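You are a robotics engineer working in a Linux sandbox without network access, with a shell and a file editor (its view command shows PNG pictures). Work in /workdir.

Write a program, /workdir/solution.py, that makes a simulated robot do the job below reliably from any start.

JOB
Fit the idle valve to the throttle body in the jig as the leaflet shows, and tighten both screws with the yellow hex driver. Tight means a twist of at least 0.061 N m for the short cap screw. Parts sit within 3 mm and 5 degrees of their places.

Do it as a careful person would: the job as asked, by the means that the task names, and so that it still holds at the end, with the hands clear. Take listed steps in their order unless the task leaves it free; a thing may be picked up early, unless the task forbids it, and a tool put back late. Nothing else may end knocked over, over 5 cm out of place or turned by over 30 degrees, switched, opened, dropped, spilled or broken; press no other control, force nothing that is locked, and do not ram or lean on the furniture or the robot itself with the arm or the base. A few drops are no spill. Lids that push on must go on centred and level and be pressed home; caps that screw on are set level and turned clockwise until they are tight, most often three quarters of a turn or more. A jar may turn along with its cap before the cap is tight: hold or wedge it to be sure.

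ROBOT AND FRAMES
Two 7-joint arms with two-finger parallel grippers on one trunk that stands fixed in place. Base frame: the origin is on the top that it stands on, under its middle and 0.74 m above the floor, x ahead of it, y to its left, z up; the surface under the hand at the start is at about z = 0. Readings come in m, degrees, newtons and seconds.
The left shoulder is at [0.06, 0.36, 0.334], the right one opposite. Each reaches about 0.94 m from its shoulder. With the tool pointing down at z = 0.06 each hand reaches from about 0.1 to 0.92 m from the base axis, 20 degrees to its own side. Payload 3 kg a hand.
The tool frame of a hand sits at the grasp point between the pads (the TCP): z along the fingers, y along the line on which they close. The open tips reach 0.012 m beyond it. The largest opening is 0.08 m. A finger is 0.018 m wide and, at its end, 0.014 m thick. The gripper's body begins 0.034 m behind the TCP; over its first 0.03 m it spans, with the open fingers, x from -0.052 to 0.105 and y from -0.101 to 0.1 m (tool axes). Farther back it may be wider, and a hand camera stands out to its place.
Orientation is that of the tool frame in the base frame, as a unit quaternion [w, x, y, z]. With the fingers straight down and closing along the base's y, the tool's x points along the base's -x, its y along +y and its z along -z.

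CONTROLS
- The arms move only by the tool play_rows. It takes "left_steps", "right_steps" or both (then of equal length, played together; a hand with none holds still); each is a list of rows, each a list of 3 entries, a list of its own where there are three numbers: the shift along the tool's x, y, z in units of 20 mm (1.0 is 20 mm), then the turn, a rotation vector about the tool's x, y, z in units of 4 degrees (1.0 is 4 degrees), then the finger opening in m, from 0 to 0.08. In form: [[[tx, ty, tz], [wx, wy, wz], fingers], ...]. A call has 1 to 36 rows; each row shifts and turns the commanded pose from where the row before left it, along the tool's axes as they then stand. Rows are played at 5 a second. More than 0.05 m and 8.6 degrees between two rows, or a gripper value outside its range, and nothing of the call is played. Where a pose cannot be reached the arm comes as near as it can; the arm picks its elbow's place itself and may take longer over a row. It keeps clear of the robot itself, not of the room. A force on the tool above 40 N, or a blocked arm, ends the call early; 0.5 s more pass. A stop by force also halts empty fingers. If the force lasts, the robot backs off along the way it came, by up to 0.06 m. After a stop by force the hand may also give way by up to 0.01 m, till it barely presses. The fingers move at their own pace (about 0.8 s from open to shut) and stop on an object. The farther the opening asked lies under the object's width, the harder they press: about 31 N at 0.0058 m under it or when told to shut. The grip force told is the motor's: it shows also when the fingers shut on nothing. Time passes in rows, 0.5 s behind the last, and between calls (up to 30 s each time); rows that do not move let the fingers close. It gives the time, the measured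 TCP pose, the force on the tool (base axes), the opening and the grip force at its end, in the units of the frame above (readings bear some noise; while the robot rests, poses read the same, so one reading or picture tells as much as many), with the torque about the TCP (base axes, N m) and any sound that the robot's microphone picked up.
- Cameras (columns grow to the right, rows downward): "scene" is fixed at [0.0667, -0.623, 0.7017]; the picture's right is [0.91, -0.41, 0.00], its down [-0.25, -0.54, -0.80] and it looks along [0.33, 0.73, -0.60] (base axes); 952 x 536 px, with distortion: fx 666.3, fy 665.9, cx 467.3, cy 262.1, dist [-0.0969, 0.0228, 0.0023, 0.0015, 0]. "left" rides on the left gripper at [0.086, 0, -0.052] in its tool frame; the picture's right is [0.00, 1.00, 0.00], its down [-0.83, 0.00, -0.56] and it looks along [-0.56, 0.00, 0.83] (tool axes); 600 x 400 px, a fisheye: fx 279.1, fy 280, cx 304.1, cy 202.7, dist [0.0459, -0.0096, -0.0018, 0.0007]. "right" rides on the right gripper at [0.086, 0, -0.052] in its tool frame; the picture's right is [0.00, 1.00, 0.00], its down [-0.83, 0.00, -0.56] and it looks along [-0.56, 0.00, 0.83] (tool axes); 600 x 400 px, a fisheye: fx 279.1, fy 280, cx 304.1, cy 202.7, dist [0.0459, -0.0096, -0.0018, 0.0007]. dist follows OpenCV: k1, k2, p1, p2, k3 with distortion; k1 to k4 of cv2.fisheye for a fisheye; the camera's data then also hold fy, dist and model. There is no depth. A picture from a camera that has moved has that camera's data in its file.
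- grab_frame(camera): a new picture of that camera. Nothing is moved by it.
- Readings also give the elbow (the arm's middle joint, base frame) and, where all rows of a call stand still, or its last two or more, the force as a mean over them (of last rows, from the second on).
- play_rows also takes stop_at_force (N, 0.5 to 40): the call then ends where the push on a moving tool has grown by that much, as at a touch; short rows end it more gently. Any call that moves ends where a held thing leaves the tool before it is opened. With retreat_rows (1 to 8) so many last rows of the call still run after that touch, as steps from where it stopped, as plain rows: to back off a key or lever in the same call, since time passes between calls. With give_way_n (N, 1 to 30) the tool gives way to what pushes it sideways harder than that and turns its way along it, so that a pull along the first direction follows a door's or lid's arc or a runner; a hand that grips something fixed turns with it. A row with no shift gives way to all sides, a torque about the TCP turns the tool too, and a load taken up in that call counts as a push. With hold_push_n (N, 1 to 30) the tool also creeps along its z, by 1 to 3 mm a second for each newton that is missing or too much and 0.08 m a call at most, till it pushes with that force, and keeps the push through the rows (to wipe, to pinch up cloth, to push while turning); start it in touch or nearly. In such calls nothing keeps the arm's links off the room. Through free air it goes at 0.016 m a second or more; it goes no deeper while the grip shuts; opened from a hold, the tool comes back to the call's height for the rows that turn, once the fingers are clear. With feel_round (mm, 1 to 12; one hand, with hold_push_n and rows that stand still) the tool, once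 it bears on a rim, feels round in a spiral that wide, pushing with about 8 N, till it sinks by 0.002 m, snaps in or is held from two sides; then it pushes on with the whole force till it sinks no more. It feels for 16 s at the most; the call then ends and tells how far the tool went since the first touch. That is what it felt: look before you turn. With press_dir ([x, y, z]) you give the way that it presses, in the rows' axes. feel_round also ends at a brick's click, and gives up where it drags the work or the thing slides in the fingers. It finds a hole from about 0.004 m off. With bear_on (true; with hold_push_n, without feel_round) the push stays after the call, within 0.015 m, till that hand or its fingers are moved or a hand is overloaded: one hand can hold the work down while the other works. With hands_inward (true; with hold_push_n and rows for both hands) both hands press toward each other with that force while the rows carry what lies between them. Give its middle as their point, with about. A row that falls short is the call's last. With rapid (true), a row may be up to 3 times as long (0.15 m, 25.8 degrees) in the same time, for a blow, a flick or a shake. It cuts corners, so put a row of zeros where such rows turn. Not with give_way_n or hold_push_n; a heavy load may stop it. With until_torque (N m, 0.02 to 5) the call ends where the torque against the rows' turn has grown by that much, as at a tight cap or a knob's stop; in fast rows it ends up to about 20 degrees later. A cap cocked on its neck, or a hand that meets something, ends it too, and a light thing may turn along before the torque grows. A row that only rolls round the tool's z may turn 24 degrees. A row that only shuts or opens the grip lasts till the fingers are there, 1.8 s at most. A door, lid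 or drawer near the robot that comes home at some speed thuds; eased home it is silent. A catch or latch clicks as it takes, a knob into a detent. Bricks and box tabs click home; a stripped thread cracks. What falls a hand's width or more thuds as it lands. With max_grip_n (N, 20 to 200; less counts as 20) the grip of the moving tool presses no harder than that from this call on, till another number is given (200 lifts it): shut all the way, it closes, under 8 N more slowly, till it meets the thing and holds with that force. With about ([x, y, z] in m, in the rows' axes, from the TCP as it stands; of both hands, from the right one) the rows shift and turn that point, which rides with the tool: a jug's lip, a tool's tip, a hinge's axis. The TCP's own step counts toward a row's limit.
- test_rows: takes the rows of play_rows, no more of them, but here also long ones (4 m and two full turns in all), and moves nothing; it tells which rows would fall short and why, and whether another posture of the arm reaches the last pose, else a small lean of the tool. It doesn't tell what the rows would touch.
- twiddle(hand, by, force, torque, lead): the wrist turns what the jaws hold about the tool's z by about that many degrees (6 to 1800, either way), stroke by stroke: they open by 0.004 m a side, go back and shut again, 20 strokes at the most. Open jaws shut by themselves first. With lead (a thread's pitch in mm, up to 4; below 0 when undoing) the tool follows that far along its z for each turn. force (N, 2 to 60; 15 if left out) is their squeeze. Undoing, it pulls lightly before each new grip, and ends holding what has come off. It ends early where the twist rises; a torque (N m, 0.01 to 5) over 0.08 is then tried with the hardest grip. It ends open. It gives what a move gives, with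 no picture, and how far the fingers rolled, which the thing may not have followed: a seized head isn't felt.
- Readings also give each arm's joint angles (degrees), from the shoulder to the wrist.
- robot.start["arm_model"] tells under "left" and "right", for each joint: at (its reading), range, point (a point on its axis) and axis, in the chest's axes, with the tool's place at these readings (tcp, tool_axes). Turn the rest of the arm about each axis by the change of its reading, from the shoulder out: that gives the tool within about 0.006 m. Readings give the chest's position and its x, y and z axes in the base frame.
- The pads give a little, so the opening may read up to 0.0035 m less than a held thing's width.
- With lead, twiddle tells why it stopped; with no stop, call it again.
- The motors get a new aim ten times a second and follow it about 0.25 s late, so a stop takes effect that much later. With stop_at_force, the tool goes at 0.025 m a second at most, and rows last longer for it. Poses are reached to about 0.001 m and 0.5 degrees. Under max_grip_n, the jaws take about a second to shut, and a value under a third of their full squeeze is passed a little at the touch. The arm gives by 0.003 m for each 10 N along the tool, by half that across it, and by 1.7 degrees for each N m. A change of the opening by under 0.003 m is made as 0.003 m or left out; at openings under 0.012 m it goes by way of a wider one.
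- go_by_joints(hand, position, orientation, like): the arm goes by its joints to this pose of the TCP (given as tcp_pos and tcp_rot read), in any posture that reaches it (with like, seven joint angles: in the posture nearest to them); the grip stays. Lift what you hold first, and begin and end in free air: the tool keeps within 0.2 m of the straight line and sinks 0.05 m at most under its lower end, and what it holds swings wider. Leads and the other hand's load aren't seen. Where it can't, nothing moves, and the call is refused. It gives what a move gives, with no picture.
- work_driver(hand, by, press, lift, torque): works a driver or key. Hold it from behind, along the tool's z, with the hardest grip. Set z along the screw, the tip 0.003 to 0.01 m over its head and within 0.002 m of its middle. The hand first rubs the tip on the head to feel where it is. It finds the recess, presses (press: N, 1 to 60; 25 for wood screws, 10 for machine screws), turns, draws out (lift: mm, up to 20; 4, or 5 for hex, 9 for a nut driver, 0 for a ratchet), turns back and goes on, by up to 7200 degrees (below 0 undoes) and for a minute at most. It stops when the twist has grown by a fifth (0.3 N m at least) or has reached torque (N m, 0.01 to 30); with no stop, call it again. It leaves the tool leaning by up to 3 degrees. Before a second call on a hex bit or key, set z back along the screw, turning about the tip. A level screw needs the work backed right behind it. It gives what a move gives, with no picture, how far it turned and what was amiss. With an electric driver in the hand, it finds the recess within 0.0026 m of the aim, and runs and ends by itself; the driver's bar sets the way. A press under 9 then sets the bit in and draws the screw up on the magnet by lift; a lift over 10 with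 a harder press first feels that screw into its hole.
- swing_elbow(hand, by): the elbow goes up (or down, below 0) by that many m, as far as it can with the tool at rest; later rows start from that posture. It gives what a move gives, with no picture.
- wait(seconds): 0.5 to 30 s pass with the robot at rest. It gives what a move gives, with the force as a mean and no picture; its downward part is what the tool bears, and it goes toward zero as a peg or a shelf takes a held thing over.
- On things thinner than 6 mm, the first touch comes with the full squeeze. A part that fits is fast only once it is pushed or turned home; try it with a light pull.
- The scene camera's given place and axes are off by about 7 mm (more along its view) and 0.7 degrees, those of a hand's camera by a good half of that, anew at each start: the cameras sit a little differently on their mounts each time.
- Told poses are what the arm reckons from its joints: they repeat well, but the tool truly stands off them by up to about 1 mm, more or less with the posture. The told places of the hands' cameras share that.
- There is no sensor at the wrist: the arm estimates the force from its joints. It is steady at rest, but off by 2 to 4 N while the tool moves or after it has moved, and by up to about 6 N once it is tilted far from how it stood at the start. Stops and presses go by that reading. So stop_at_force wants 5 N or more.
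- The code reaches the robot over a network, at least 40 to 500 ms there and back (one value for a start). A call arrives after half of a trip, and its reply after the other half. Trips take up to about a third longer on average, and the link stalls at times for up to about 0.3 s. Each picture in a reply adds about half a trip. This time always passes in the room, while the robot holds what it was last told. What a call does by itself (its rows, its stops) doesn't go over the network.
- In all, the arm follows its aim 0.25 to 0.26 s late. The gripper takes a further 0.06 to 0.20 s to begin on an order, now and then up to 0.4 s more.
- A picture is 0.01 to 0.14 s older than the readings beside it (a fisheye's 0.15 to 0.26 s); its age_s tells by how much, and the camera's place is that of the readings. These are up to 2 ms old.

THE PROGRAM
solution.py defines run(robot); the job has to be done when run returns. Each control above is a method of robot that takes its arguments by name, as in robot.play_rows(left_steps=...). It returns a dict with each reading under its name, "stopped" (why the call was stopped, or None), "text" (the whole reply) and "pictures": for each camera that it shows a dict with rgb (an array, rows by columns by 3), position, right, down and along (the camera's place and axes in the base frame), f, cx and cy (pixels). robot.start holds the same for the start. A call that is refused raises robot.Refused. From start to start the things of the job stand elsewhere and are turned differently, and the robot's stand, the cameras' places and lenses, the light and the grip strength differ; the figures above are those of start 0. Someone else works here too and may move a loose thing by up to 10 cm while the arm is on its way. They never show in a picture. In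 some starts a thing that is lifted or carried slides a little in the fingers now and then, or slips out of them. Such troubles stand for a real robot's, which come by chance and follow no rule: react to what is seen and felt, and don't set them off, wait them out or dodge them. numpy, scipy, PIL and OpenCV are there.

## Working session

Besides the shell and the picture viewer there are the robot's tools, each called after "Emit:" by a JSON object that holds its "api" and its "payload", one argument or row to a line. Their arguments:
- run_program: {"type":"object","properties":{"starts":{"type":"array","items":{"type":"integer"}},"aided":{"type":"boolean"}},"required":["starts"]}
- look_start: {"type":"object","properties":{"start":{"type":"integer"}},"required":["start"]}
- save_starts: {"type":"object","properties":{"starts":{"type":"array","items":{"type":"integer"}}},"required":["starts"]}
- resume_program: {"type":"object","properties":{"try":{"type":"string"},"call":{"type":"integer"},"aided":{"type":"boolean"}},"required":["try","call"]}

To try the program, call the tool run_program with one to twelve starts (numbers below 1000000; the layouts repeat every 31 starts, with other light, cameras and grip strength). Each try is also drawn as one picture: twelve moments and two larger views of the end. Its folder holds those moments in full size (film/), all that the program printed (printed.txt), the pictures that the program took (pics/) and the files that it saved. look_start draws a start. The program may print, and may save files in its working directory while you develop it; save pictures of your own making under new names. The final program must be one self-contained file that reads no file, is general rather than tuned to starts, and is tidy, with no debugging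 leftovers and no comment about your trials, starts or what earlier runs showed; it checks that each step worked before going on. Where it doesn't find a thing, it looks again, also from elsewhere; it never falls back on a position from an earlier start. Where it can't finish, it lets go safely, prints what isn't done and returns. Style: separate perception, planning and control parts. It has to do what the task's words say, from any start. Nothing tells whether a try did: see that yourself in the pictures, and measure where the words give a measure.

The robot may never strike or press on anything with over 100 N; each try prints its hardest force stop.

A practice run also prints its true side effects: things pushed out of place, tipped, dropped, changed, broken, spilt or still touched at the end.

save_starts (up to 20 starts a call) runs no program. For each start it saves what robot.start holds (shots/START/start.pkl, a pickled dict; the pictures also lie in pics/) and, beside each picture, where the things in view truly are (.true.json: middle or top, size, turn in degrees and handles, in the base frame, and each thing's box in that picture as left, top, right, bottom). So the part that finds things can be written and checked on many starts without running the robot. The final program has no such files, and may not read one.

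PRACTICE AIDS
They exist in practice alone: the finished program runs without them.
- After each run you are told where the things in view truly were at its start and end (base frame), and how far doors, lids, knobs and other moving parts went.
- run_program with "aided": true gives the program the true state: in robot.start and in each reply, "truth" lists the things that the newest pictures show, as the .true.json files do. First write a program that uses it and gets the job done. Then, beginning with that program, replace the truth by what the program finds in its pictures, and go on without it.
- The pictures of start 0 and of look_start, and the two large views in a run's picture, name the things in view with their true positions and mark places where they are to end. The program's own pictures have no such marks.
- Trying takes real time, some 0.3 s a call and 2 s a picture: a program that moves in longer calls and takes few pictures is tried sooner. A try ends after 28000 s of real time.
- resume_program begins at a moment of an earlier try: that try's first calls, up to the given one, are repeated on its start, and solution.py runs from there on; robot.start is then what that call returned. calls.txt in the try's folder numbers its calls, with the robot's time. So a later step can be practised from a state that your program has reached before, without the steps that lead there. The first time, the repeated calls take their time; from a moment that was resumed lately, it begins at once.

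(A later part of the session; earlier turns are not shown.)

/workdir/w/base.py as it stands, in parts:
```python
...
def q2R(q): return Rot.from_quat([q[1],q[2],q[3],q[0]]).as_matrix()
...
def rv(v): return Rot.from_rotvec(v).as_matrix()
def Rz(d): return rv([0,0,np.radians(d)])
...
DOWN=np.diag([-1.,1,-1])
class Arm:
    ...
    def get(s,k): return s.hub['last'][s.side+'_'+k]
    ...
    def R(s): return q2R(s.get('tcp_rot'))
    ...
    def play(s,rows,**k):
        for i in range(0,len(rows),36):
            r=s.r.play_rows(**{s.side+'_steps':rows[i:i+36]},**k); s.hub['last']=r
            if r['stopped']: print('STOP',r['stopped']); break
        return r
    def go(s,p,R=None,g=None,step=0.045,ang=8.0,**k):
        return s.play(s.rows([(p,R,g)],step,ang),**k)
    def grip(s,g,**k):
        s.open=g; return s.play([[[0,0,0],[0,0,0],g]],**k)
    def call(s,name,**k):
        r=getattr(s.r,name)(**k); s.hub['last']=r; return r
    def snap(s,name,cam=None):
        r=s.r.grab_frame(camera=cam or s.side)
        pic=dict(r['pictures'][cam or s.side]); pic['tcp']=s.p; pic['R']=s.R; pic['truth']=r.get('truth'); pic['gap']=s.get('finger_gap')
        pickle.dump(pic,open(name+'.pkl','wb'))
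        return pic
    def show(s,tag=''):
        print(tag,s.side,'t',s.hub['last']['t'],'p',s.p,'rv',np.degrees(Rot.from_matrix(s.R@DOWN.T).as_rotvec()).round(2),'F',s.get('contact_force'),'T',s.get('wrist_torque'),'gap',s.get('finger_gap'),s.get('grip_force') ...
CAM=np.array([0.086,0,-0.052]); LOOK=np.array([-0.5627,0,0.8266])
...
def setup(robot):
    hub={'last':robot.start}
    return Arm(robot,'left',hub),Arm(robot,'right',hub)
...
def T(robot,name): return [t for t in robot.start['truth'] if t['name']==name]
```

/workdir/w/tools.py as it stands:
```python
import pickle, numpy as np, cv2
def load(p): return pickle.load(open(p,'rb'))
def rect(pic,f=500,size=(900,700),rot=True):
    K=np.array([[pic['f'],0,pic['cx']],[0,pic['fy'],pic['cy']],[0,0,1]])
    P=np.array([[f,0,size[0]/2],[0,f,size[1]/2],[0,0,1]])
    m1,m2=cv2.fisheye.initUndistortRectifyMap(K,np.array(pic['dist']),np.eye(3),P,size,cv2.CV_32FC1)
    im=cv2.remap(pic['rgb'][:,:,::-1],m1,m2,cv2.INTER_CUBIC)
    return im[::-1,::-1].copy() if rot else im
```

View /workdir/w/a.jpg

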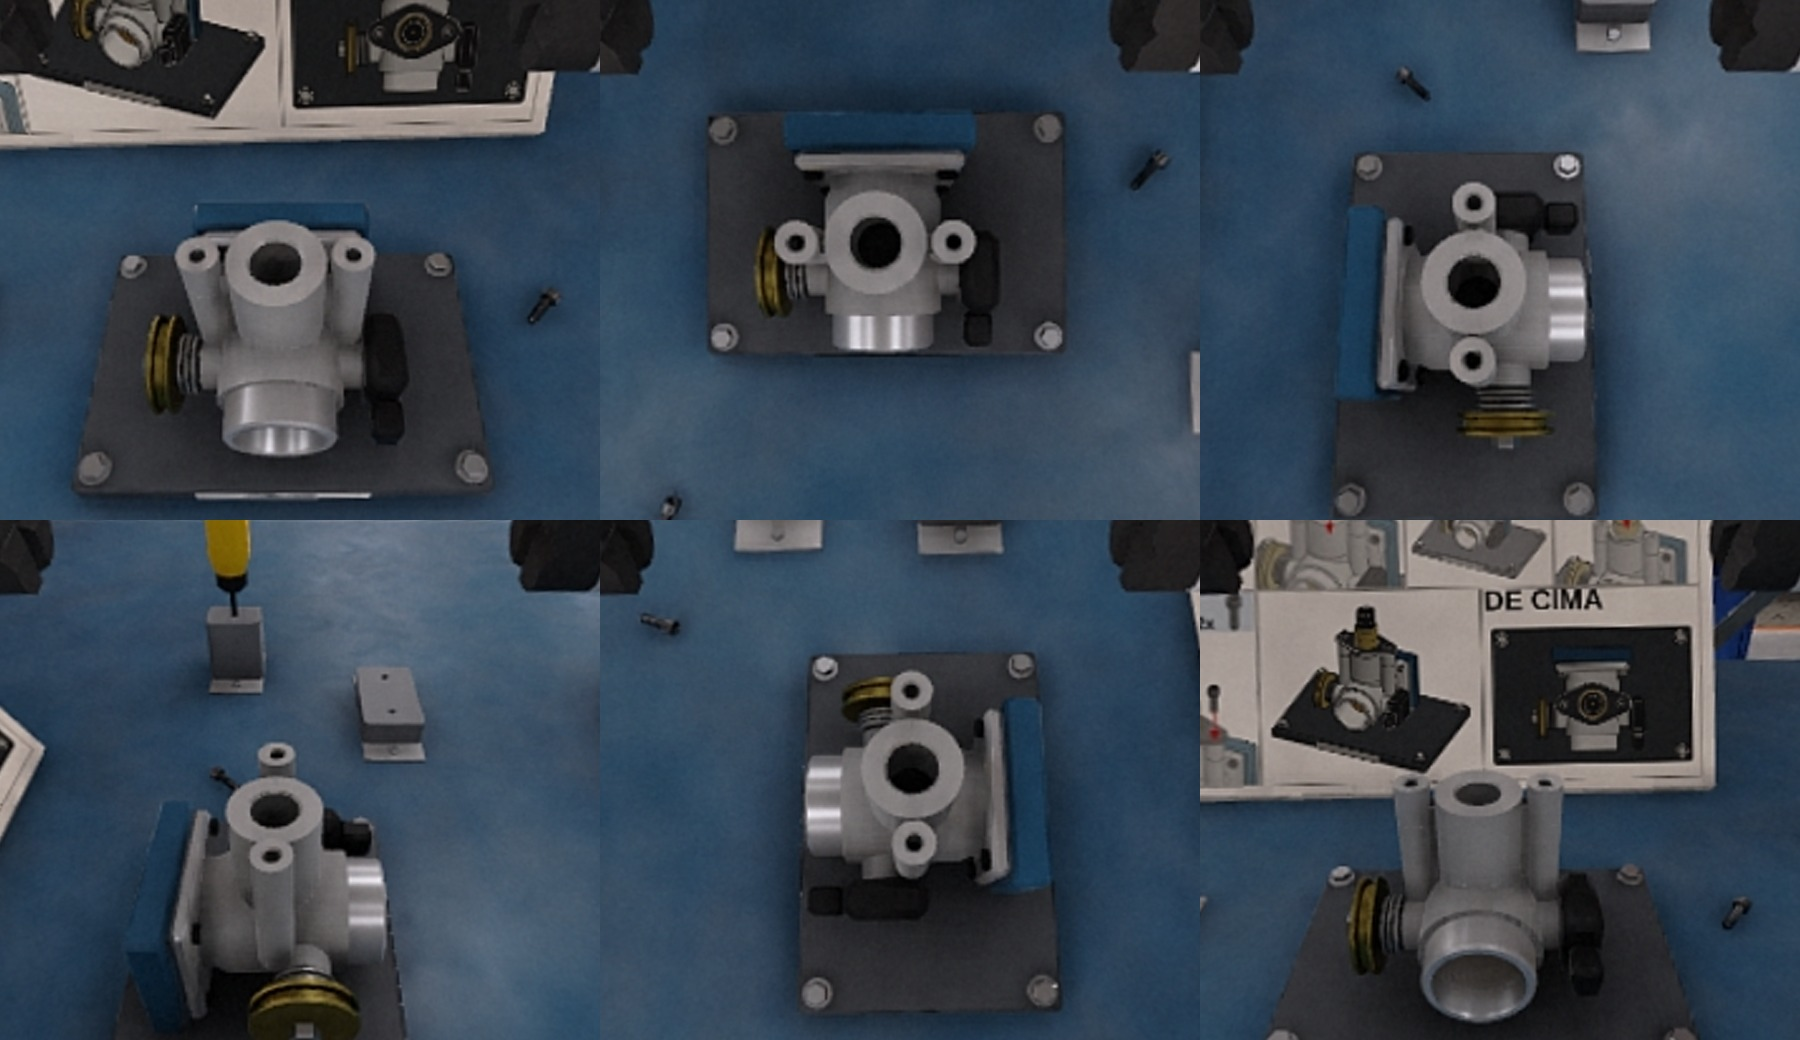

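```bash
cd /workdir/w; cat > t1.py <<'E'
from tools import *
from base import *
import glob
for f in sorted(glob.glob('../runs/006_start16/*.pkl'))[3:]+sorted(glob.glob('../runs/004_start0/top*.pkl')):
    p=load(f); Rc=np.column_stack([p['right'],p['down'],p['along']])
    print(f[-14:],(p['R'].T@(p['position']-p['tcp'])*1000).round(2), np.degrees(Rot.from_matrix(p['R'].T@Rc).as_rotvec()).round(2),p['position'],p['f'],p['cx'],p['cy'])
for s in range(0,8):
    d=load(f'../shots/{s}/start.pkl')
    for h in('left','right'):
        p=d['pictures'][h]; R=q2R(d[h+'_tcp_rot'])
        print(s,h,(R.T@(p['position']-d[h+'_tcp_pos'])*1000).round(2),p['f'],p['fy'],p['cx'],p['cy'],p['dist'], (np.array(d['arm_model'][h]['tcp'])+d['chest position']-d[h+'_tcp_pos'])*1000)
E
python3 t1.py
```

```text
rt16/hand3.pkl [ 86.35  -0.46 -51.33] [-26.85 -26.84  87.04] [ 0.3303 -0.14    0.2699] 279.1 304.1 202.7
rt16/hand4.pkl [ 86.35  -0.46 -51.33] [-26.85 -26.85  87.04] [ 0.3303 -0.14    0.2699] 279.1 304.1 202.7
rt16/hand5.pkl [ 86.35  -0.46 -51.33] [-26.85 -26.85  87.04] [ 0.3303 -0.14    0.2699] 279.1 304.1 202.7
art16/jig0.pkl [ 87.12   0.29 -53.68] [-26.85 -26.85  87.01] [ 0.2587 -0.1793  0.2534] 279.1 304.1 202.7
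art16/jig1.pkl [ 87.46   0.28 -53.1 ] [-26.84 -26.73  87.05] [ 0.3534 -0.1806  0.2826] 279.1 304.1 202.7
art16/jig2.pkl [ 87.54  -0.01 -53.09] [-26.75 -26.83  87.04] [ 0.3249 -0.149   0.2759] 279.1 304.1 202.7
art16/jig3.pkl [ 87.38  -0.47 -53.4 ] [-26.87 -26.83  87.04] [ 0.3549 -0.1378  0.2759] 279.1 304.1 202.7
art16/jig4.pkl [ 86.34  -0.71 -53.63] [-26.8  -26.68  86.98] [ 0.3549 -0.0357  0.2352] 279.1 304.1 202.7
art16/jig5.pkl [ 87.06   0.75 -53.43] [-26.77 -26.89  86.98] [ 0.3247 -0.2099  0.2769] 279.1 304.1 202.7
art16/jig6.pkl [ 86.5    0.37 -53.69] [-26.71 -26.8   86.99] [ 0.3537 -0.2225  0.2767] 279.1 304.1 202.7
art16/jig7.pkl [ 86.32   0.54 -53.85] [-26.75 -26.76  87.05] [ 0.1826 -0.1793  0.2134] 279.1 304.1 202.7
art16/jig8.pkl [ 86.74  -0.07 -53.79] [-26.77 -26.8   87.07] [ 0.2325 -0.0573  0.2143] 279.1 304.1 202.7
tepp_below.pkl [ 86.37  -0.75 -51.66] [-26.8  -26.67  86.99] [0.3307 0.0104 0.1542] 279.1 304.1 202.7
stepp_side.pkl [ 86.57  -0.34 -51.38] [-26.84 -26.71  87.06] [ 0.3307 -0.0292  0.2141] 279.1 304.1 202.7
alve_below.pkl [ 86.83   0.05 -51.47] [-26.87 -26.75  87.11] [0.331  0.0103 0.154 ] 279.1 304.1 202.7
valve_side.pkl [ 86.86  -0.4  -51.37] [-26.85 -26.91  87.06] [ 0.3308 -0.0294  0.2145] 279.1 304.1 202.7
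tart0/top0.pkl [ 87.28   0.96 -52.99] [-26.83 -26.9   87.11] [ 0.2992 -0.0195  0.3213] 279.1 304.1 202.7
tart0/top1.pkl [ 86.4    0.59 -52.75] [-26.79 -26.93  87.  ] [ 0.2995 -0.0295  0.2313] 279.1 304.1 202.7
tart0/top2.pkl [ 86.72  -0.25 -53.57] [-26.97 -26.75  87.1 ] [0.279  0.1208 0.1705] 279.1 304.1 202.7
0 left [ 86.2   0.4 -53.5] 279.1 280.0 304.1 202.7 [ 0.0459 -0.0096 -0.0018  0.0007] [0.1 0.1 0.1]
0 right [ 86.4  -0.4 -51.7] 279.1 280.0 304.1 202.7 [ 0.0459 -0.0096 -0.0018  0.0007] [-0.1 -0.   0.1]
1 left [ 86.9    0.77 -53.5 ] 279.1 280.0 304.1 202.7 [ 0.0459 -0.0096 -0.0018  0.0007] [ 0.   0.1 -0.1]
1 right [ 85.9   0.2 -51.7] 279.1 280.0 304.1 202.7 [ 0.0459 -0.0096 -0.0018  0.0007] [0.2 0.1 0.1]
2 left [ 86.2  -0.6 -53.3] 279.1 280.0 304.1 202.7 [ 0.0459 -0.0096 -0.0018  0.0007] [ 0.1 -0.3  0.1]
2 right [ 86.5   -0.03 -51.3 ] 279.1 280.0 304.1 202.7 [ 0.0459 -0.0096 -0.0018  0.0007] [-0.2 -0.3 -0.2]
3 left [ 86.2    0.58 -53.7 ] 279.1 280.0 304.1 202.7 [ 0.0459 -0.0096 -0.0018  0.0007] [ 0.  -0.1  0.1]
3 right [ 85.9   -0.47 -51.6 ] 279.1 280.0 304.1 202.7 [ 0.0459 -0.0096 -0.0018  0.0007] [ 0.   0.  -0.1]
4 left [ 86.    0.6 -53.4] 279.1 280.0 304.1 202.7 [ 0.0459 -0.0096 -0.0018  0.0007] [ 0.  -0.1  0.3]
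4 right [ 85.89  -0.12 -51.84] 279.1 280.0 304.1 202.7 [ 0.0459 -0.0096 -0.0018  0.0007] [-0.1  0.   0.3]
5 left [ 87.3   0.2 -53.6] 279.1 280.0 304.1 202.7 [ 0.0459 -0.0096 -0.0018  0.0007] [ 0.  -0.3  0.1]
5 right [ 85.9    0.37 -51.77] 279.1 280.0 304.1 202.7 [ 0.0459 -0.0096 -0.0018  0.0007] [ 0.   0.  -0.1]
6 left [ 86.2   1.1 -53.8] 279.1 280.0 304.1 202.7 [ 0.0459 -0.0096 -0.0018  0.0007] [-0.1  0.   0.1]
6 right [ 85.9  -0.3 -51.3] 279.1 280.0 304.1 202.7 [ 0.0459 -0.0096 -0.0018  0.0007] [-0.3  0.  -0.1]
7 left [ 86.91  -0.64 -53.63] 279.1 280.0 304.1 202.7 [ 0.0459 -0.0096 -0.0018  0.0007] [ 0.  -0.1  0.1]
7 right [ 86.3   0.4 -51.7] 279.1 280.0 304.1 202.7 [ 0.0459 -0.0096 -0.0018  0.0007] [ 0.  -0.1  0.1]
```

```bash
cd /workdir/w; cat > vis0.py <<'E'
from tools import *
from base import *
from scipy.optimize import least_squares
class Cam:
    def __init__(s,pic,X=np.zeros(6),use_tcp=False):
        s.pic=pic; s.rgb=pic['rgb']
        Rc=np.column_stack([pic['right'],pic['down'],pic['along']]); U,_,V=np.linalg.svd(Rc); s.R0=U@V; s.p0=np.array(pic['position'])
        if use_tcp:
            Rm=np.array([[0,1,0],[-0.8266,0,-0.5627],[-0.5627,0,0.8266]]).T
            s.p0=pic['tcp']+s.R0@Rm.T@CAM
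        s.gray=cv2.GaussianBlur(cv2.cvtColor(s.rgb,cv2.COLOR_RGB2GRAY).astype(np.float32),(0,0),0.6)
        s.set(X)
    def set(s,X):
        s.R=s.R0@rv(X[3:6]); s.p=s.p0+s.R0@X[:3]
    def proj(s,P):
        q=(np.asarray(P)-s.p)@s.R; r=np.hypot(q[...,0],q[...,1])+1e-12; t=np.arctan2(r,q[...,2]); k=s.pic['dist']; t2=t*t
        td=t*(1+t2*(k[0]+t2*(k[1]+t2*(k[2]+t2*k[3]))))
        return np.stack([s.pic['f']*td*q[...,0]/r+s.pic['cx'],s.pic['fy']*td*q[...,1]/r+s.pic['cy']],-1)
    def ray(s,uv):
        uv=np.asarray(uv,float); x=(uv[...,0]-s.pic['cx'])/s.pic['f']; y=(uv[...,1]-s.pic['cy'])/s.pic['fy']; td=np.hypot(x,y)+1e-12; t=td.copy(); k=s.pic['dist']
        for _ in range(8):
            t2=t*t; t=td/(1+t2*(k[0]+t2*(k[1]+t2*(k[2]+t2*k[3]))))
        return np.stack([np.sin(t)*x/td,np.sin(t)*y/td,np.cos(t)],-1)@s.R.T
    def plane(s,z,c,half,res):
        xs=c[0]+half[0]-res*np.arange(int(2*half[0]/res)); ys=c[1]+half[1]-res*np.arange(int(2*half[1]/res))
        P=np.stack([*np.meshgrid(xs,ys,indexing='ij'),np.full((len(xs),len(ys)),z)],-1)
        uv=s.proj(P).astype(np.float32)
        return cv2.remap(s.rgb,uv[...,0],uv[...,1],cv2.INTER_CUBIC)
def tri(cams,uvs):
    A=np.zeros((3,3));b=np.zeros(3)
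    for c,u in zip(cams,uvs):
        d=c.ray(u); M=np.eye(3)-np.outer(d,d); A+=M;b+=M@c.p
    return np.linalg.solve(A,b)
def circ(c,r,n):
    a=np.arange(n)*2*np.pi/n; N=np.stack([np.cos(a),np.sin(a),0*a],1); return np.array(c)+r*N,N
def search(cam,P,N,pol,span):
    u=cam.proj(P); T=np.cross(N,[0,0,1.]); t=cam.proj(P+T*1e-4)-u; t/=np.linalg.norm(t,axis=1,keepdims=True)
    n=np.stack([-t[:,1],t[:,0]],1); o=cam.proj(P+N*1e-4)-u; n*=np.sign((n*o).sum(1))[:,None]
    s=np.arange(-span-1,span+1.01,0.25); pts=(u[:,None]+n[:,None]*s[None,:,None]).astype(np.float32)
    pr=cv2.remap(cam.gray,pts[...,0],pts[...,1],cv2.INTER_CUBIC)
    g=(pr[:,4:]-pr[:,:-4])*pol[:,None]; ss=s[2:-2]
    k=g[:,1:-1].argmax(1)+1; i=np.arange(len(k)); a,b,c=g[i,k-1],g[i,k],g[i,k+1]
    d=ss[k]+0.25*np.clip(0.5*(a-c)/(a-2*b+c-1e-9),-1,1)
    return u+n*d[:,None],n,b
E
cat > t2.py <<'E'
from vis0 import *
pics=[load(f'../runs/006_start16/jig{k}.pkl') for k in range(9)]
def unrect(pic,x,y,f=560,size=(600,520)):
    d=np.array([(size[0]-1-x-size[0]/2)/f,(size[1]-1-y-size[1]/2)/f,1]); c=Cam(pic); return c.proj(c.p+c.R@d)
idx=[0,1,3,4,6,7]
pts={'bore':[(275,263),(276,242),(273,282),(274,289),(312,246),(278,273)],'pl':[(197,256),(196,242),(272,360),(271,335),(312,171),(211,262)],'pr':[(353,254),(353,241),(273,203),(276,233),(314,323),(345,262)]}
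X={}
for k,v in pts.items():
    cams=[Cam(pics[i]) for i in idx]; uv=[unrect(pics[i],*p) for i,p in zip(idx,v)]
    X[k]=tri(cams,uv); print(k,X[k])
for use in (False,True):
    cams=[Cam(p,use_tcp=use) for p in pics]
    x=np.r_[np.zeros(6),X['bore'],X['pl'],X['pr'],0.008,0.0155,0.0025,0.0065]
    def model(x):
        L=[circ(x[6:9],x[15],48),circ(x[6:9],x[16],48),circ(x[9:12],x[17],24),circ(x[9:12],x[18],24),circ(x[12:15],x[17],24),circ(x[12:15],x[18],24)]
        pol=np.concatenate([np.full(len(l[0]),s) for l,s in zip(L,[1,-1,1,-1,1,-1])])
        return np.vstack([l[0] for l in L]),np.vstack([l[1] for l in L]),pol
    for span in (5,4,3,2,1.5,1.5):
        P,N,pol=model(x); obs=[]
        for c in cams: c.set(x[:6]); obs.append(search(c,P,N,pol,span))
        def res(x):
            P=model(x)[0]; out=[]
            for c,(u,n,g) in zip(cams,obs):
                c.set(x[:6]); out.append(((c.proj(P)-u)*n).sum(1)*np.clip(g/15,0,1))
            return np.concatenate(out)
        r=least_squares(res,x,loss='soft_l1',f_scale=0.3,x_scale=1e-3); x=r.x
    print(use,r.cost,x[:3]*1000,np.degrees(x[3:6]),x[6:]*1000)
    rr=res(x).reshape(9,-1); P,N,pol=model(x)
    for c,(u,n,g),e in zip(cams,obs,rr):
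        w=np.clip(g/15,0,1); print('  shift px',np.linalg.lstsq(n*w[:,None],e,rcond=None)[0].round(2),'rms',e.std().round(2))
E
python3 t2.py
```

```text
bore [ 0.3603 -0.1729  0.1019]
pl [ 0.3602 -0.1482  0.1064]
pr [ 0.3606 -0.1978  0.1065]
False 111.63267042874716 [-2.7085  1.6447 13.908 ] [0.6381 0.1571 0.2673] [ 359.3964 -174.6885  101.9393  359.3244 -151.8133  106.2288  359.438  -197.6573  106.1269    7.7911   15.3678    2.3616    6.3158]
  shift px [-0.04  0.1 ] rms 0.56
  shift px [-0.25  0.07] rms 0.34
  shift px [-0.01  0.25] rms 0.36
  shift px [ 0.01 -0.65] rms 0.62
  shift px [-0.01 -0.01] rms 0.53
  shift px [-0.17  0.18] rms 0.35
  shift px [0.66 0.  ] rms 0.55
  shift px [-0.12 -0.08] rms 0.46
  shift px [ 0.05 -0.01] rms 0.53
True 105.9940466675876 [-2.6511  1.2102 15.0044] [0.5884 0.1543 0.2631] [ 359.8288 -175.167   100.7993  359.7576 -152.508   105.0165  359.8641 -197.8909  104.9876    7.7243   15.2183    2.3511    6.2574]
  shift px [-0.17  0.2 ] rms 0.56
  shift px [-0.34  0.19] rms 0.4
  shift px [-0.01  0.05] rms 0.32
  shift px [ 0.11 -0.49] rms 0.55
  shift px [-0.04  0.13] rms 0.52
  shift px [-0.03  0.15] rms 0.36
  shift px [ 0.45 -0.03] rms 0.45
  shift px [0.04 0.02] rms 0.5
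  shift px [-0.03 -0.21] rms 0.54
```

```bash
cd /workdir
cat > w/e4.py <<'E'
def fine(A,p,R,n=2,tag=None):
    for i in range(n):
        A.go(p,R)
        if tag: print(tag,i,((A.p-p)*1000).round(2),np.degrees(Rot.from_matrix(A.R@R.T).as_rotvec()).round(2))
def short(r): print('   >>',r['stopped'],[l for l in r['text'].split('\n') if not any(k in l for k in('_tcp','_force','_torque','_gap','angles','_elbow','chest','t: ','allow'))])
STILL=lambda g,n:[[[0,0,0],[0,0,0],g]]*n
def run(robot):
    L,Rr=setup(robot)
    Rr.go([0.4,-0.5,0.38],DOWN); Rr.go([0.3,-0.68,0.38],DOWN)
    J=np.array([0.36,-0.175,0.0]); Z=np.array([0,0,1.])
    L.go([0.35,0.1,0.33],DOWN)
    c=np.array(T(robot,'valve slide')[0]['centre']); c[2]=0
    L.go(c+Z*0.1,DOWN,0.04); fine(L,c+Z*0.026,DOWN,4,'slide')
    for i in range(2): L.call('wait',seconds=1); L.show('wait')
    L.grip(0); L.show('grip')
    L.go(c+Z*0.15); L.go(J+Z*0.15,DOWN); fine(L,J+Z*0.132,DOWN,4,'over'); L.snap('s_over')
    r=L.go(J+Z*0.119,DOWN,step=0.002,stop_at_force=5); short(r); L.show('down')
    if r['stopped']:
        r=L.play(STILL(0,5),hold_push_n=8,feel_round=3); short(r); L.show('felt')
    L.snap('s_in'); r=L.grip(0.025); short(r); L.go(J+Z*0.16); L.snap('s_done'); print(L.hub['last']['truth'][:2])
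    c=np.array(T(robot,'stepper motor')[0]['centre']); c[2]=0
    L.go(c+Z*0.16,DOWN,0.04); fine(L,c+Z*0.056,DOWN,3,'motor'); L.grip(0); L.show('grip')
    L.go(c+Z*0.19); L.go(J+Z*0.19,DOWN); fine(L,J+Z*0.162,DOWN,3,'over'); L.snap('m_over')
    r=L.go(J+Z*0.138,DOWN,step=0.002,stop_at_force=6); short(r); L.show('down')
    r=L.play(STILL(0,5),hold_push_n=10,feel_round=3); short(r); L.show('felt')
    L.snap('m_in'); r=L.grip(0.03); short(r); L.go(J+Z*0.19); L.snap('m_done'); print(L.hub['last']['truth'][:2])
    c=np.array(T(robot,'retaining plate')[0]['centre']); c[2]=0
    R=Rz(-90)@DOWN
    L.go(c+Z*0.19,R,0.06); fine(L,c+Z*0.0245,R,3,'plate'); L.snap('p_open'); L.grip(0); L.show('grip')
    L.go(c+Z*0.18); L.go(J+Z*0.18,R); fine(L,J+Z*0.162,R,3,'over'); L.snap('p_over')
    r=L.go(J+Z*0.112,R,step=0.003,stop_at_force=5); short(r); L.show('down')
    L.snap('p_in'); r=L.grip(0.05); short(r); L.go(J+Z*0.19); L.snap('p_done'); print(L.hub['last']['truth'][:3])
E
cat w/base.py w/e4.py > solution.py
```

```text
(no output)
```

Emit:
{"api": "run_program", "payload": {
  "starts": [47],
  "aided": true
}}

```text
start 47: the program ran to its end; ended at 100 s after 58 calls; force stops 0; side effects: none; picture: runs/007_start47/film.png
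truly, at the start (base frame, m): valve slide middle [0.249, 0.115, 0.012], turned -99.0 degrees; stepper motor middle [0.383, 0.178, 0.03], turned 66.0 degrees; retaining plate middle [0.29, 0.025, 0.016], turned -90.0 degrees; short cap screw middle [0.229, -0.067, 0.003], turned 61.0 degrees; short cap screw middle [0.397, -0.302, 0.003], turned 69.0 degrees; small hex driver middle [0.4, -0.435, 0.08], turned -90.0 degrees; idle valve leaflet middle [0.608, -0.119, 0.133], turned -88.0 degrees
truly, at the end (base frame, m): stepper motor middle [0.36, -0.175, 0.117], turned 70.0 degrees; retaining plate middle [0.36, -0.175, 0.107], turned -89.0 degrees; short cap screw middle [0.229, -0.067, 0.003], turned 61.0 degrees; short cap screw middle [0.397, -0.302, 0.003], turned 69.0 degrees; idle valve leaflet middle [0.608, -0.119, 0.133], turned -88.0 degrees; small hex driver middle [0.4, -0.435, 0.08], turned -90.0 degrees
w the measured one ['left_mean force: [-1.78, 1.2, 6.76]', 'right_mean force: [-2.22, 0.25, 1.14]', 'the left tool went since the first touch: [-0.0056, 0.0025, 0.0013]', 'stopped in row 5 (left hand): it sank and bears again, or is held from two sides; the commanded pose is now the measured one']
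felt left t 74.3 p [ 0.3546 -0.1726  0.1447] rv [-1.49 -0.69 -0.57] F [-0.5, 0.0, -0.7] T [-0.12, -0.24, -0.15] gap 0.018 21.3 J [28.3, 28.8, 34.0, 114.9, -23.7, 41.4, 76.0]
   >> None ['left_mean force: [-0.88, 0.73, -1.24]', 'right_mean force: [-2.21, 0.29, 1.15]']
[{'name': 'valve slide', 'centre': [0.36, -0.175, 0.082], 'size': [0.016, 0.016, 0.024], 'yaw': -113.0, 'tilt': 0, 'foot_top_z': [0.07, 0.094]}, {'name': 'stepper motor', 'centre': [0.36, -0.175, 0.117], 'size': [0.031, 0.031, 0.06], 'yaw': 70.0, 'tilt': 0, 'foot_top_z': [0.087, 0.147]}]
plate 0 [ 0.5  1.  -0.1] [ 0.41 -0.08 -0.16]
plate 1 [ 0.  -0.1  0.3] [-0.08  0.08  0.4 ]
plate 2 [ 0.  -0.1  0.3] [-0.08  0.08 -0.16]
grip left t 86.1 p [0.29   0.0249 0.0247] rv [ -0.13  -0.   -90.16] F [-0.8, -0.3, -0.2] T [-0.1, -0.02, 0.08] gap 0.0356 20.7 J [24.3, 23.3, 22.1, 149.3, -43.9, 12.2, -2.2]
over 0 [-0.7  0.1 -0.2] [-0.    0.16 -0.16]
over 1 [ 0.2 -0.2  0. ] [-0.    0.16 -0.16]
over 2 [0.2 0.  0.1] [-0.24 -0.41 -0.16]
STOP stopped in row 17 (left hand): the force on the tool changed by as much as was asked; the commanded pose now lies on the row's line, as far along as the tool got
   >> stopped in row 17 (left hand): the force on the tool changed by as much as was asked; the commanded pose now lies on the row's line, as far along as the tool got ["stopped in row 17 (left hand): the force on the tool changed by as much as was asked; the commanded pose now lies on the row's line, as far along as the tool got"]
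down left t 97.0 p [ 0.3604 -0.1752  0.1159] rv [ -0.13   0.13 -89.51] F [-1.0, 0.2, 1.2] T [-0.1, -0.1, 0.03] gap 0.0356 20.9 J [23.6, 35.9, 39.0, 111.7, -32.1, 43.7, -8.3]
   >> None ['left_mean force: [-0.75, 0.02, 0.64]', 'right_mean force: [-0.35, -1.12, 0.04]']
[{'name': 'valve slide', 'centre': [0.36, -0.175, 0.082], 'size': [0.016, 0.016, 0.024], 'yaw': -113.0, 'tilt': 0, 'foot_top_z': [0.07, 0.094]}, {'name': 'stepper motor', 'centre': [0.36, -0.175, 0.117], 'size': [0.031, 0.031, 0.06], 'yaw': 70.0, 'tilt': 0, 'foot_top_z': [0.087, 0.147]}, {'name': 'retaining plate', 'centre': [0.36, -0.175, 0.107], 'size': [0.066, 0.037, 0.004], 'yaw': -89.0, 'tilt': 0, 'foot_top_z': [0.105, 0.109]}]
```

```bash
cd /workdir; cut -c1-330 runs/007_start47/printed.txt | head -32; wc -l runs/007_start47/calls.txt; cd w; python3 -c "
from tools import *
N=['s_over','s_done','m_over','m_in','p_over','p_done']
ims=[load(f'../runs/007_start47/{k}.pkl')['rgb'][::-1,::-1,::-1][20:260,150:450] for k in N]
cv2.imwrite('a.jpg',cv2.resize(np.vstack([np.hstack(ims[:3]),np.hstack(ims[3:])]),None,fx=1.7,fy=1.7,interpolation=cv2.INTER_CUBIC),[1,92])
"
```

```text
slide 0 [-0.5 -0.1  0.2] [ 0.11 -0.11  0.  ]
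slide 1 [ 0.9  0.4 -0.4] [ 0.   -0.11  0.11]
slide 2 [-0.4 -0.3 -0.2] [-0.11  0.46 -0.34]
slide 3 [-0.6 -0.4 -0.3] [ 0.11 -0.23  0.11]
wait left t 13.5 p [0.2485 0.1146 0.0258] rv [ 0.11 -0.23  0.11] F [-2.3, 1.0, 0.4] T [0.0, -0.35, 0.13] gap 0.04 0.0 J [44.6, 15.1, -3.3, 165.5, -44.5, -0.9, 86.0]
wait left t 15.3 p [0.2485 0.1146 0.0258] rv [ 0.11 -0.23  0.11] F [-2.2, 1.0, 0.2] T [0.0, -0.34, 0.1] gap 0.04 0.1 J [44.6, 15.1, -3.3, 165.5, -44.5, -0.9, 86.0]
grip left t 16.6 p [0.2485 0.1145 0.0258] rv [ 0.11 -0.23  0.11] F [-2.1, 0.8, 0.3] T [-0.02, -0.33, 0.11] gap 0.0151 21.8 J [44.6, 15.1, -3.3, 165.5, -44.5, -0.9, 86.0]
over 0 [-0.2 -0.3  0.4] [-0.11  0.34  0.23]
over 1 [ 0.3 -0.1  0.1] [ 0.23 -0.23  0.23]
over 2 [ 0.1 -0.1 -0.4] [ 0.23 -0.23 -0.23]
over 3 [-0.2 -0.2  0.1] [-0.11  0.46 -0.34]
STOP stopped in row 6 (left hand): the force on the tool changed by as much as was asked; the commanded pose now lies on the row's line, as far along as the tool got
   >> stopped in row 6 (left hand): the force on the tool changed by as much as was asked; the commanded pose now lies on the row's line, as far along as the tool got ["stopped in row 6 (left hand): the force on the tool changed by as much as was asked; the commanded pose now lies on the row's line, as far along as the tool got"
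down left t 26.7 p [ 0.3598 -0.1749  0.1245] rv [-0.23  0.    0.23] F [-1.1, 1.4, 1.3] T [-0.25, -0.04, 0.05] gap 0.0151 21.2 J [33.5, 30.8, 28.3, 112.8, -21.4, 41.2, 74.9]
   >> None ['left_mean force: [-1.85, 1.39, 6.76]', 'right_mean force: [-1.26, -0.94, 0.47]', 'the left tool went since the first touch: [-0.0009, 0.0004, 0.0]']
felt left t 44.5 p [ 0.3595 -0.1745  0.1177] rv [ 0.   0.  -0.8] F [1.9, 2.5, 8.0] T [-0.24, -0.22, 0.02] gap 0.0144 21.1 J [34.7, 31.3, 27.0, 112.9, -21.3, 40.7, 73.9]
   >> None ['left_mean force: [-0.69, 1.94, 0.53]', 'right_mean force: [-1.2, -0.94, 0.44]']
[{'name': 'valve slide', 'centre': [0.36, -0.175, 0.082], 'size': [0.016, 0.016, 0.024], 'yaw': -114.0, 'tilt': 0, 'foot_top_z': [0.07, 0.094]}, {'name': 'stepper motor', 'centre': [0.383, 0.178, 0.03], 'size': [0.031, 0.031, 0.06], 'yaw': 66.0, 'tilt': 0, 'foot_top_z': [0.0, 0.06]}]
motor 0 [-0.5  1.2  0. ] [ 0.11 -0.23  0.23]
motor 1 [ 0.3 -0.8  0. ] [ 0.11 -0.23  0.23]
motor 2 [-0.2  0.6  0.2] [-0.11  0.46 -0.34]
grip left t 56.2 p [0.3829 0.1787 0.0562] rv [-0.11  0.46 -0.34] F [-2.9, 1.4, -0.5] T [-0.04, -0.24, 0.07] gap 0.018 21.3 J [8.7, 11.4, 16.4, 159.5, -16.4, 10.3, 40.6]
over 0 [-0.6  0.7 -0.1] [ 0.    0.   -0.11]
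over 1 [ 0.3 -0.6 -0.1] [ 0.    0.   -0.11]
over 2 [ 0.3 -0.5  0.8] [0.   0.   0.34]
STOP stopped in row 13 (left hand): the force on the tool changed by as much as was asked; the commanded pose now lies on the row's line, as far along as the tool got
   >> stopped in row 13 (left hand): the force on the tool changed by as much as was asked; the commanded pose now lies on the row's line, as far along as the tool got ["stopped in row 13 (left hand): the force on the tool changed by as much as was asked; the commanded pose now lies on the row's line, as far along as the tool go
down left t 66.5 p [ 0.3603 -0.1751  0.1434] rv [ 0.    0.   -0.11] F [-0.8, 0.3, 0.4] T [-0.04, -0.08, 0.19] gap 0.018 20.8 J [28.4, 30.3, 34.0, 112.4, -23.8, 44.3, 76.1]
STOP stopped in row 5 (left hand): it sank and bears again, or is held from two sides; the commanded pose is now the measured one
   >> stopped in row 5 (left hand): it sank and bears again, or is held from two sides; the commanded pose is now the measured one ['left_mean force: [-1.78, 1.2, 6.76]', 'right_mean force: [-2.22, 0.25, 1.14]', 'the left tool went since the first touch: [-0.0056, 0.0025, 0.0013]', 'stopped in row 5 (left hand): it sank and bear
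felt left t 74.3 p [ 0.3546 -0.1726  0.1447] rv [-1.49 -0.69 -0.57] F [-0.5, 0.0, -0.7] T [-0.12, -0.24, -0.15] gap 0.018 21.3 J [28.3, 28.8, 34.0, 114.9, -23.7, 41.4, 76.0]
   >> None ['left_mean force: [-0.88, 0.73, -1.24]', 'right_mean force: [-2.21, 0.29, 1.15]']
58 runs/007_start47/calls.txt
```

View /workdir/w/a.jpg

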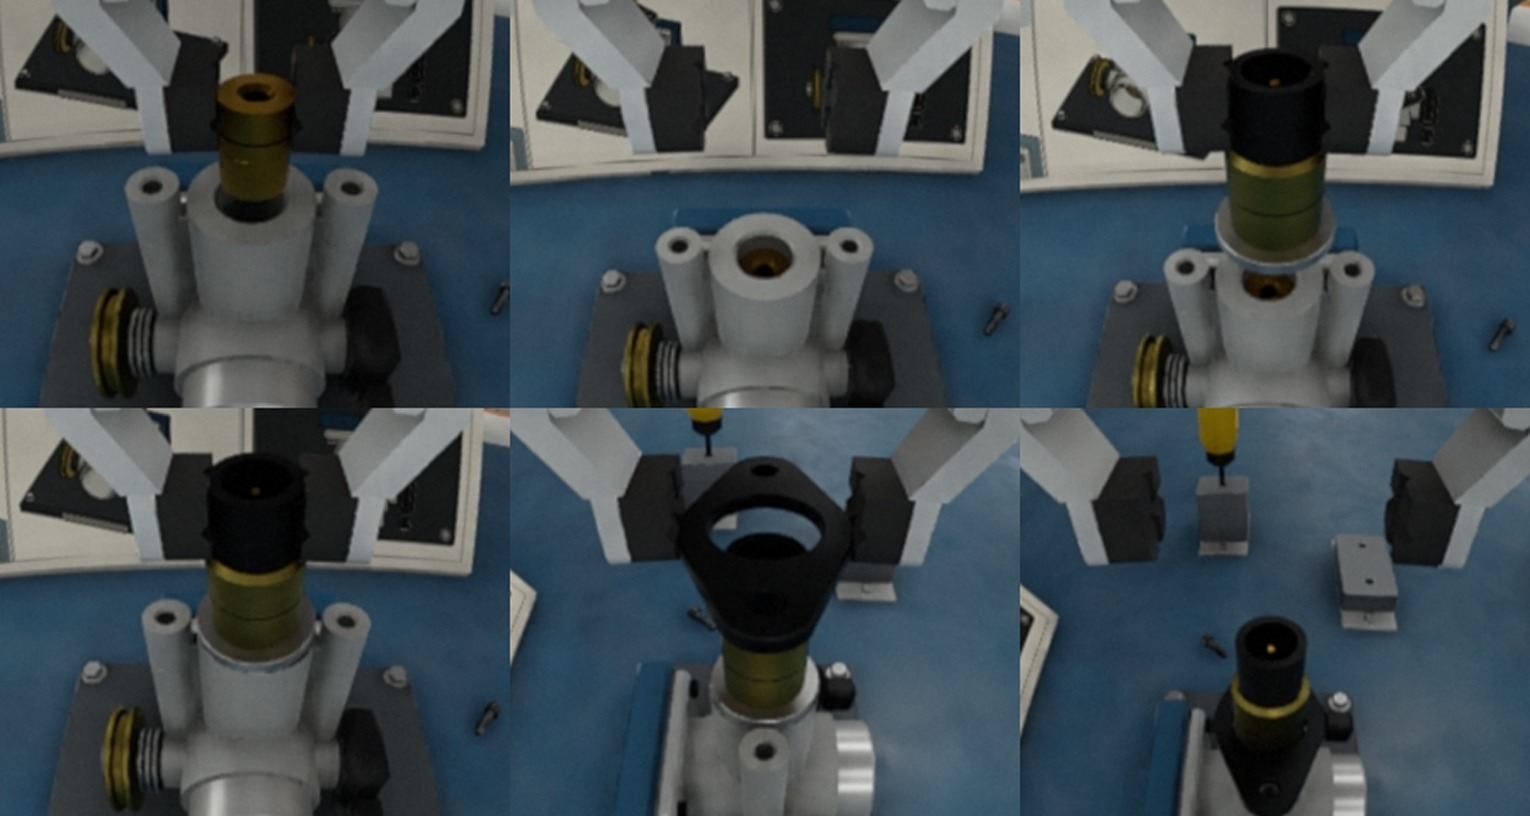

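```bash
cd /workdir
cat > w/e5.py <<'E'
def run(robot):
    L,Rr=setup(robot)
    RM=np.array([[0,1,0],[-0.8266,0,-0.5627],[-0.5627,0,0.8266]]).T
    L.go([0.3,-0.07,0.2],DOWN,0.03); L.go([0.24,-0.07,0.08],DOWN)
    def meas():
        pic=robot.grab_frame(camera='left')['pictures']['left']
        R=np.column_stack([pic['right'],pic['down'],pic['along']])@RM.T
        return np.array(pic['position'])-R@[0.0868,0,-0.0535],R
    p0,R0=meas(); L.snap('scr0'); c=np.zeros(3); t0=L.p
    for d in [(1,0,0)]*4+[(-1,0,0)]*5+[(0,1,0)]*3+[(0,-1,0)]*4+[(0,0,20),(0,0,-20),(0,0,20),(0,0,-20),(20,0,0),(-20,0,0),(0,20,0),(0,-20,0),(0,0,0)]:
        d=np.array(d)*0.0005; c+=d
        L.play([[(DOWN.T@d/0.02).tolist(),[0,0,0],0.03]])
        p,R=meas()
        print((c*1000).round(1),'cam',((p-p0-c)*1000).round(2),np.degrees(Rot.from_matrix(R@R0.T).as_rotvec()).round(2),'tcp',((L.p-t0-c)*1000).round(2),np.degrees(Rot.from_matrix(L.R@R0.T).as_rotvec()).round(2),L.get('contact_force'))
E
cat w/base.py w/e5.py > solution.py
```

```text
(no output)
```

Emit:
{"api": "resume_program", "payload": {
  "try": "007_start47",
  "call": 58,
  "aided": true
}}

```text
start 47: the program ran to its end; ended at 138 s after 54 calls; force stops 0; side effects: none; picture: runs/008_start47/film.png
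truly, at the start (base frame, m): valve slide middle [0.249, 0.115, 0.012], turned -99.0 degrees; stepper motor middle [0.383, 0.178, 0.03], turned 66.0 degrees; retaining plate middle [0.29, 0.025, 0.016], turned -90.0 degrees; short cap screw middle [0.229, -0.067, 0.003], turned 61.0 degrees; short cap screw middle [0.397, -0.302, 0.003], turned 69.0 degrees; small hex driver middle [0.4, -0.435, 0.08], turned -90.0 degrees; idle valve leaflet middle [0.608, -0.119, 0.133], turned -88.0 degrees
truly, at the end (base frame, m): stepper motor middle [0.36, -0.175, 0.117], turned 70.0 degrees; retaining plate middle [0.36, -0.175, 0.107], turned -89.0 degrees; short cap screw middle [0.229, -0.067, 0.003], turned 61.0 degrees; short cap screw middle [0.397, -0.302, 0.003], turned 69.0 degrees; idle valve leaflet middle [0.608, -0.119, 0.133], turned -88.0 degrees; small hex driver middle [0.4, -0.435, 0.08], turned -90.0 degrees
m [ 0.11  0.16 -0.19] [ 0.02 -0.01  0.02] tcp [0.3 0.1 0. ] [-0.01 -0.05  0.  ] [-1.0, 1.6, 0.9]
[1.5 0.  0. ] cam [ 0.61  0.16 -0.19] [ 0.02 -0.01  0.02] tcp [0.7 0.1 0. ] [-0.01 -0.05  0.  ] [-1.0, 1.8, 1.0]
[1. 0. 0.] cam [ 0.31  0.55 -0.07] [ 0.02 -0.02  0.02] tcp [0.3 0.6 0. ] [-0.01 -0.05  0.  ] [-0.7, 1.6, 0.8]
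[0.5 0.  0. ] cam [ 0.81  0.56 -0.09] [ 0.02 -0.01  0.03] tcp [0.8 0.6 0. ] [-0.01 -0.05  0.  ] [-0.6, 1.6, 0.8]
[0. 0. 0.] cam [ 0.01 -0.05 -0.28] [ 0.02 -0.01  0.03] tcp [-0.1  0.   0.1] [-0.01 -0.05  0.  ] [-0.4, 1.0, 0.0]
[-0.5  0.   0. ] cam [ 0.61 -0.04 -0.29] [ 0.02 -0.01  0.03] tcp [0.5 0.  0.1] [-0.01 -0.05  0.  ] [-0.2, 1.1, -0.1]
[-0.5  0.5  0. ] cam [0.91 0.03 0.4 ] [ 0.   -0.01  0.02] tcp [1.  0.4 0.8] [-0.01 -0.05  0.  ] [-1.2, 1.1, 0.5]
[-0.5  1.   0. ] cam [ 0.91 -0.48  0.4 ] [ 0.01 -0.01  0.01] tcp [ 0.7 -0.4  0.5] [-0.01 -0.05  0.  ] [-0.8, 1.3, 0.6]
[-0.5  1.5  0. ] cam [0.11 0.33 0.2 ] [ 0.01 -0.    0.01] tcp [0.2 0.5 0.7] [-0.01 -0.05  0.  ] [-0.9, 1.9, 0.1]
[-0.5  1.   0. ] cam [0.1  0.83 0.2 ] [ 0.02 -0.    0.01] tcp [0.2 0.9 0.7] [-0.01 -0.05  0.  ] [-0.9, 1.7, 0.0]
[-0.5  0.5  0. ] cam [ 0.71 -0.05  0.31] [ 0.01 -0.01  0.03] tcp [0.8 0.1 0.3] [-0.01 -0.05  0.  ] [-1.4, 1.8, -0.1]
[-0.5  0.   0. ] cam [0.81 0.35 0.41] [ 0.01 -0.01  0.03] tcp [0.8 0.6 0.3] [-0.01 -0.05  0.  ] [-1.4, 1.8, 0.1]
[-0.5 -0.5  0. ] cam [0.32 0.14 0.14] [ 0.03 -0.03  0.01] tcp [0.3 0.3 0.5] [-0.01 -0.05  0.  ] [-1.1, 1.9, -0.5]
[-0.5 -0.5 10. ] cam [0.21 0.28 0.  ] [ 0.01 -0.    0.05] tcp [0.1 0.5 0.5] [-0.01 -0.05  0.12] [-2.0, 1.7, 0.4]
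[-0.5 -0.5  0. ] cam [0.31 0.34 0.41] [ 0.01 -0.01  0.02] tcp [0.1 0.1 0.4] [-0.01 -0.05  0.  ] [-1.5, 1.1, -1.7]
[-0.5 -0.5 10. ] cam [ 0.33  0.36 -0.06] [ 0.02 -0.03  0.03] tcp [0.5 0.5 0.2] [-0.01 -0.05  0.12] [-1.2, 0.7, 0.0]
[-0.5 -0.5  0. ] cam [0.41 0.32 0.01] [ 0.01 -0.01  0.01] tcp [-0.   0.2  0.2] [-0.01 -0.05  0.  ] [-1.7, 0.1, 0.1]
[ 9.5 -0.5  0. ] cam [-0.11  0.37 -0.02] [0.04 0.01 0.03] tcp [-0.   0.6  0.3] [-0.01 -0.05  0.12] [-1.4, 0.8, -0.3]
[-0.5 -0.5  0. ] cam [0.62 0.71 0.24] [ 0.   -0.03 -0.  ] tcp [0.  0.8 0.5] [-0.01 -0.05  0.  ] [-1.1, 0.7, -0.1]
[-0.5  9.5  0. ] cam [ 0.7  -0.45  0.1 ] [ 0.03 -0.    0.02] tcp [0.6 0.1 0.1] [-0.01 -0.05  0.  ] [-0.7, 0.0, -1.2]
[-0.5 -0.5  0. ] cam [0.5  0.25 0.2 ] [ 0.02 -0.    0.02] tcp [0.4 0.5 0.2] [ 0.1  -0.05  0.  ] [-0.6, 0.6, -1.3]
[-0.5 -0.5  0. ] cam [0.5  0.35 0.1 ] [ 0.01 -0.    0.02] tcp [0.5 0.7 0.3] [-0.01 -0.05  0.  ] [-0.4, 0.5, -1.3]
```

```bash
cd /workdir
cd w; cat > t3.py <<'E'
from vis0 import *
a=Cam(load('../runs/008_start47/scr0.pkl')).plane(0.003,(0.229,-0.067),(0.02,0.02),0.0001)
b=Cam(load('../runs/006_start16/jig1.pkl')).plane(0.003,(0.397,-0.302),(0.02,0.02),0.0001)
cv2.imwrite('a.jpg',np.hstack([a,b])[:,:,::-1])
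E
python3 t3.py
```

```text
(no output)
```

View /workdir/w/a.jpg

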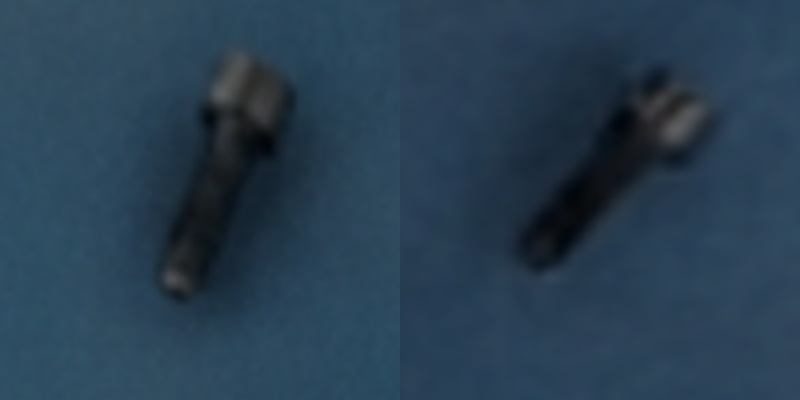

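```bash
cd /workdir/w; cat > t2.py <<'E'
from vis0 import *
pics=[load(f'../runs/006_start16/jig{k}.pkl') for k in range(9)]
cams=[Cam(p) for p in pics]
x=np.r_[np.zeros(6),0.36,-0.175,0.102,0.024,0.008,0.016,0.0025,0.0065]
def model(x):
    pl=np.array([x[6],x[7]+x[9],0.105]); pr=np.array([x[6],x[7]-x[9],0.105])
    L=[circ(x[6:9],x[10],48),circ(x[6:9],x[11],48),circ(pl,x[12],24),circ(pl,x[13],24),circ(pr,x[12],24),circ(pr,x[13],24)]
    pol=np.concatenate([np.full(len(l[0]),s) for l,s in zip(L,[1,-1,1,-1,1,-1])])
    return np.vstack([l[0] for l in L]),np.vstack([l[1] for l in L]),pol
x[:3]=[-0.002,0.002,0.003]
for span in (7,5,4,3,2,1.5,1.5):
    P,N,pol=model(x); obs=[]
    for c in cams: c.set(x[:6]); obs.append(search(c,P,N,pol,span))
    def res(x):
        P=model(x)[0]; out=[]
        for c,(u,n,g) in zip(cams,obs):
            c.set(x[:6]); out.append(((c.proj(P)-u)*n).sum(1)*np.clip(g/15,0,1))
        return np.concatenate(out)
    r=least_squares(res,x,loss='soft_l1',f_scale=0.3,x_scale=1e-3); x=r.x
print(r.cost,x[:3]*1000,np.degrees(x[3:6]),x[6:]*1000)
rr=res(x).reshape(9,-1)
for c,(u,n,g),e in zip(cams,obs,rr):
    w=np.clip(g/15,0,1); print('  shift px',np.linalg.lstsq(n*w[:,None],e,rcond=None)[0].round(2),'rms',e.std().round(2))
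np.save('X16.npy',x[:6])
def grid(im,c,half,res,step=0.01):
    im=np.ascontiguousarray(im); im=np.clip(im.astype(float)*1.5,0,255).astype(np.uint8)
    for k in range(-30,31):
        r=int(round((half[0]-k*step)/res)); q=int(round((half[1]-k*step)/res))
        cv2.line(im,(0,r),(8 if k%5 else 20,r),(255,255,0),1); cv2.line(im,(q,0),(q,8 if k%5 else 20),(255,255,0),1)
    return im
J=x[6:8]
ims=[]
for i,z in [(1,0.012),(1,0.08),(3,0.012),(6,0.05)]:
    ims.append(grid(cams[i].plane(z,J,(0.08,0.1),0.00025),J,(0.08,0.1),0.00025))
cv2.imwrite('a.jpg',np.vstack([np.hstack(ims[:2]),np.hstack(ims[2:])])[:,:,::-1])
E
python3 t2.py
```

```text
129.3405461813762 [-3.3053  3.8118  1.527 ] [1.3645 0.2553 0.2978] [ 359.7586 -174.3789  100.6975   24.7472    8.3957   16.5786    2.5381    6.8257]
  shift px [-0.04 -0.05] rms 0.54
  shift px [-0.26  0.38] rms 0.44
  shift px [-0.16  0.3 ] rms 0.4
  shift px [-0.   -0.42] rms 0.5
  shift px [ 0.03 -0.22] rms 0.63
  shift px [-0.16  0.21] rms 0.37
  shift px [ 0.92 -0.04] rms 0.72
  shift px [-0.06 -0.21] rms 0.52
  shift px [ 0.1  -0.21] rms 0.63
```

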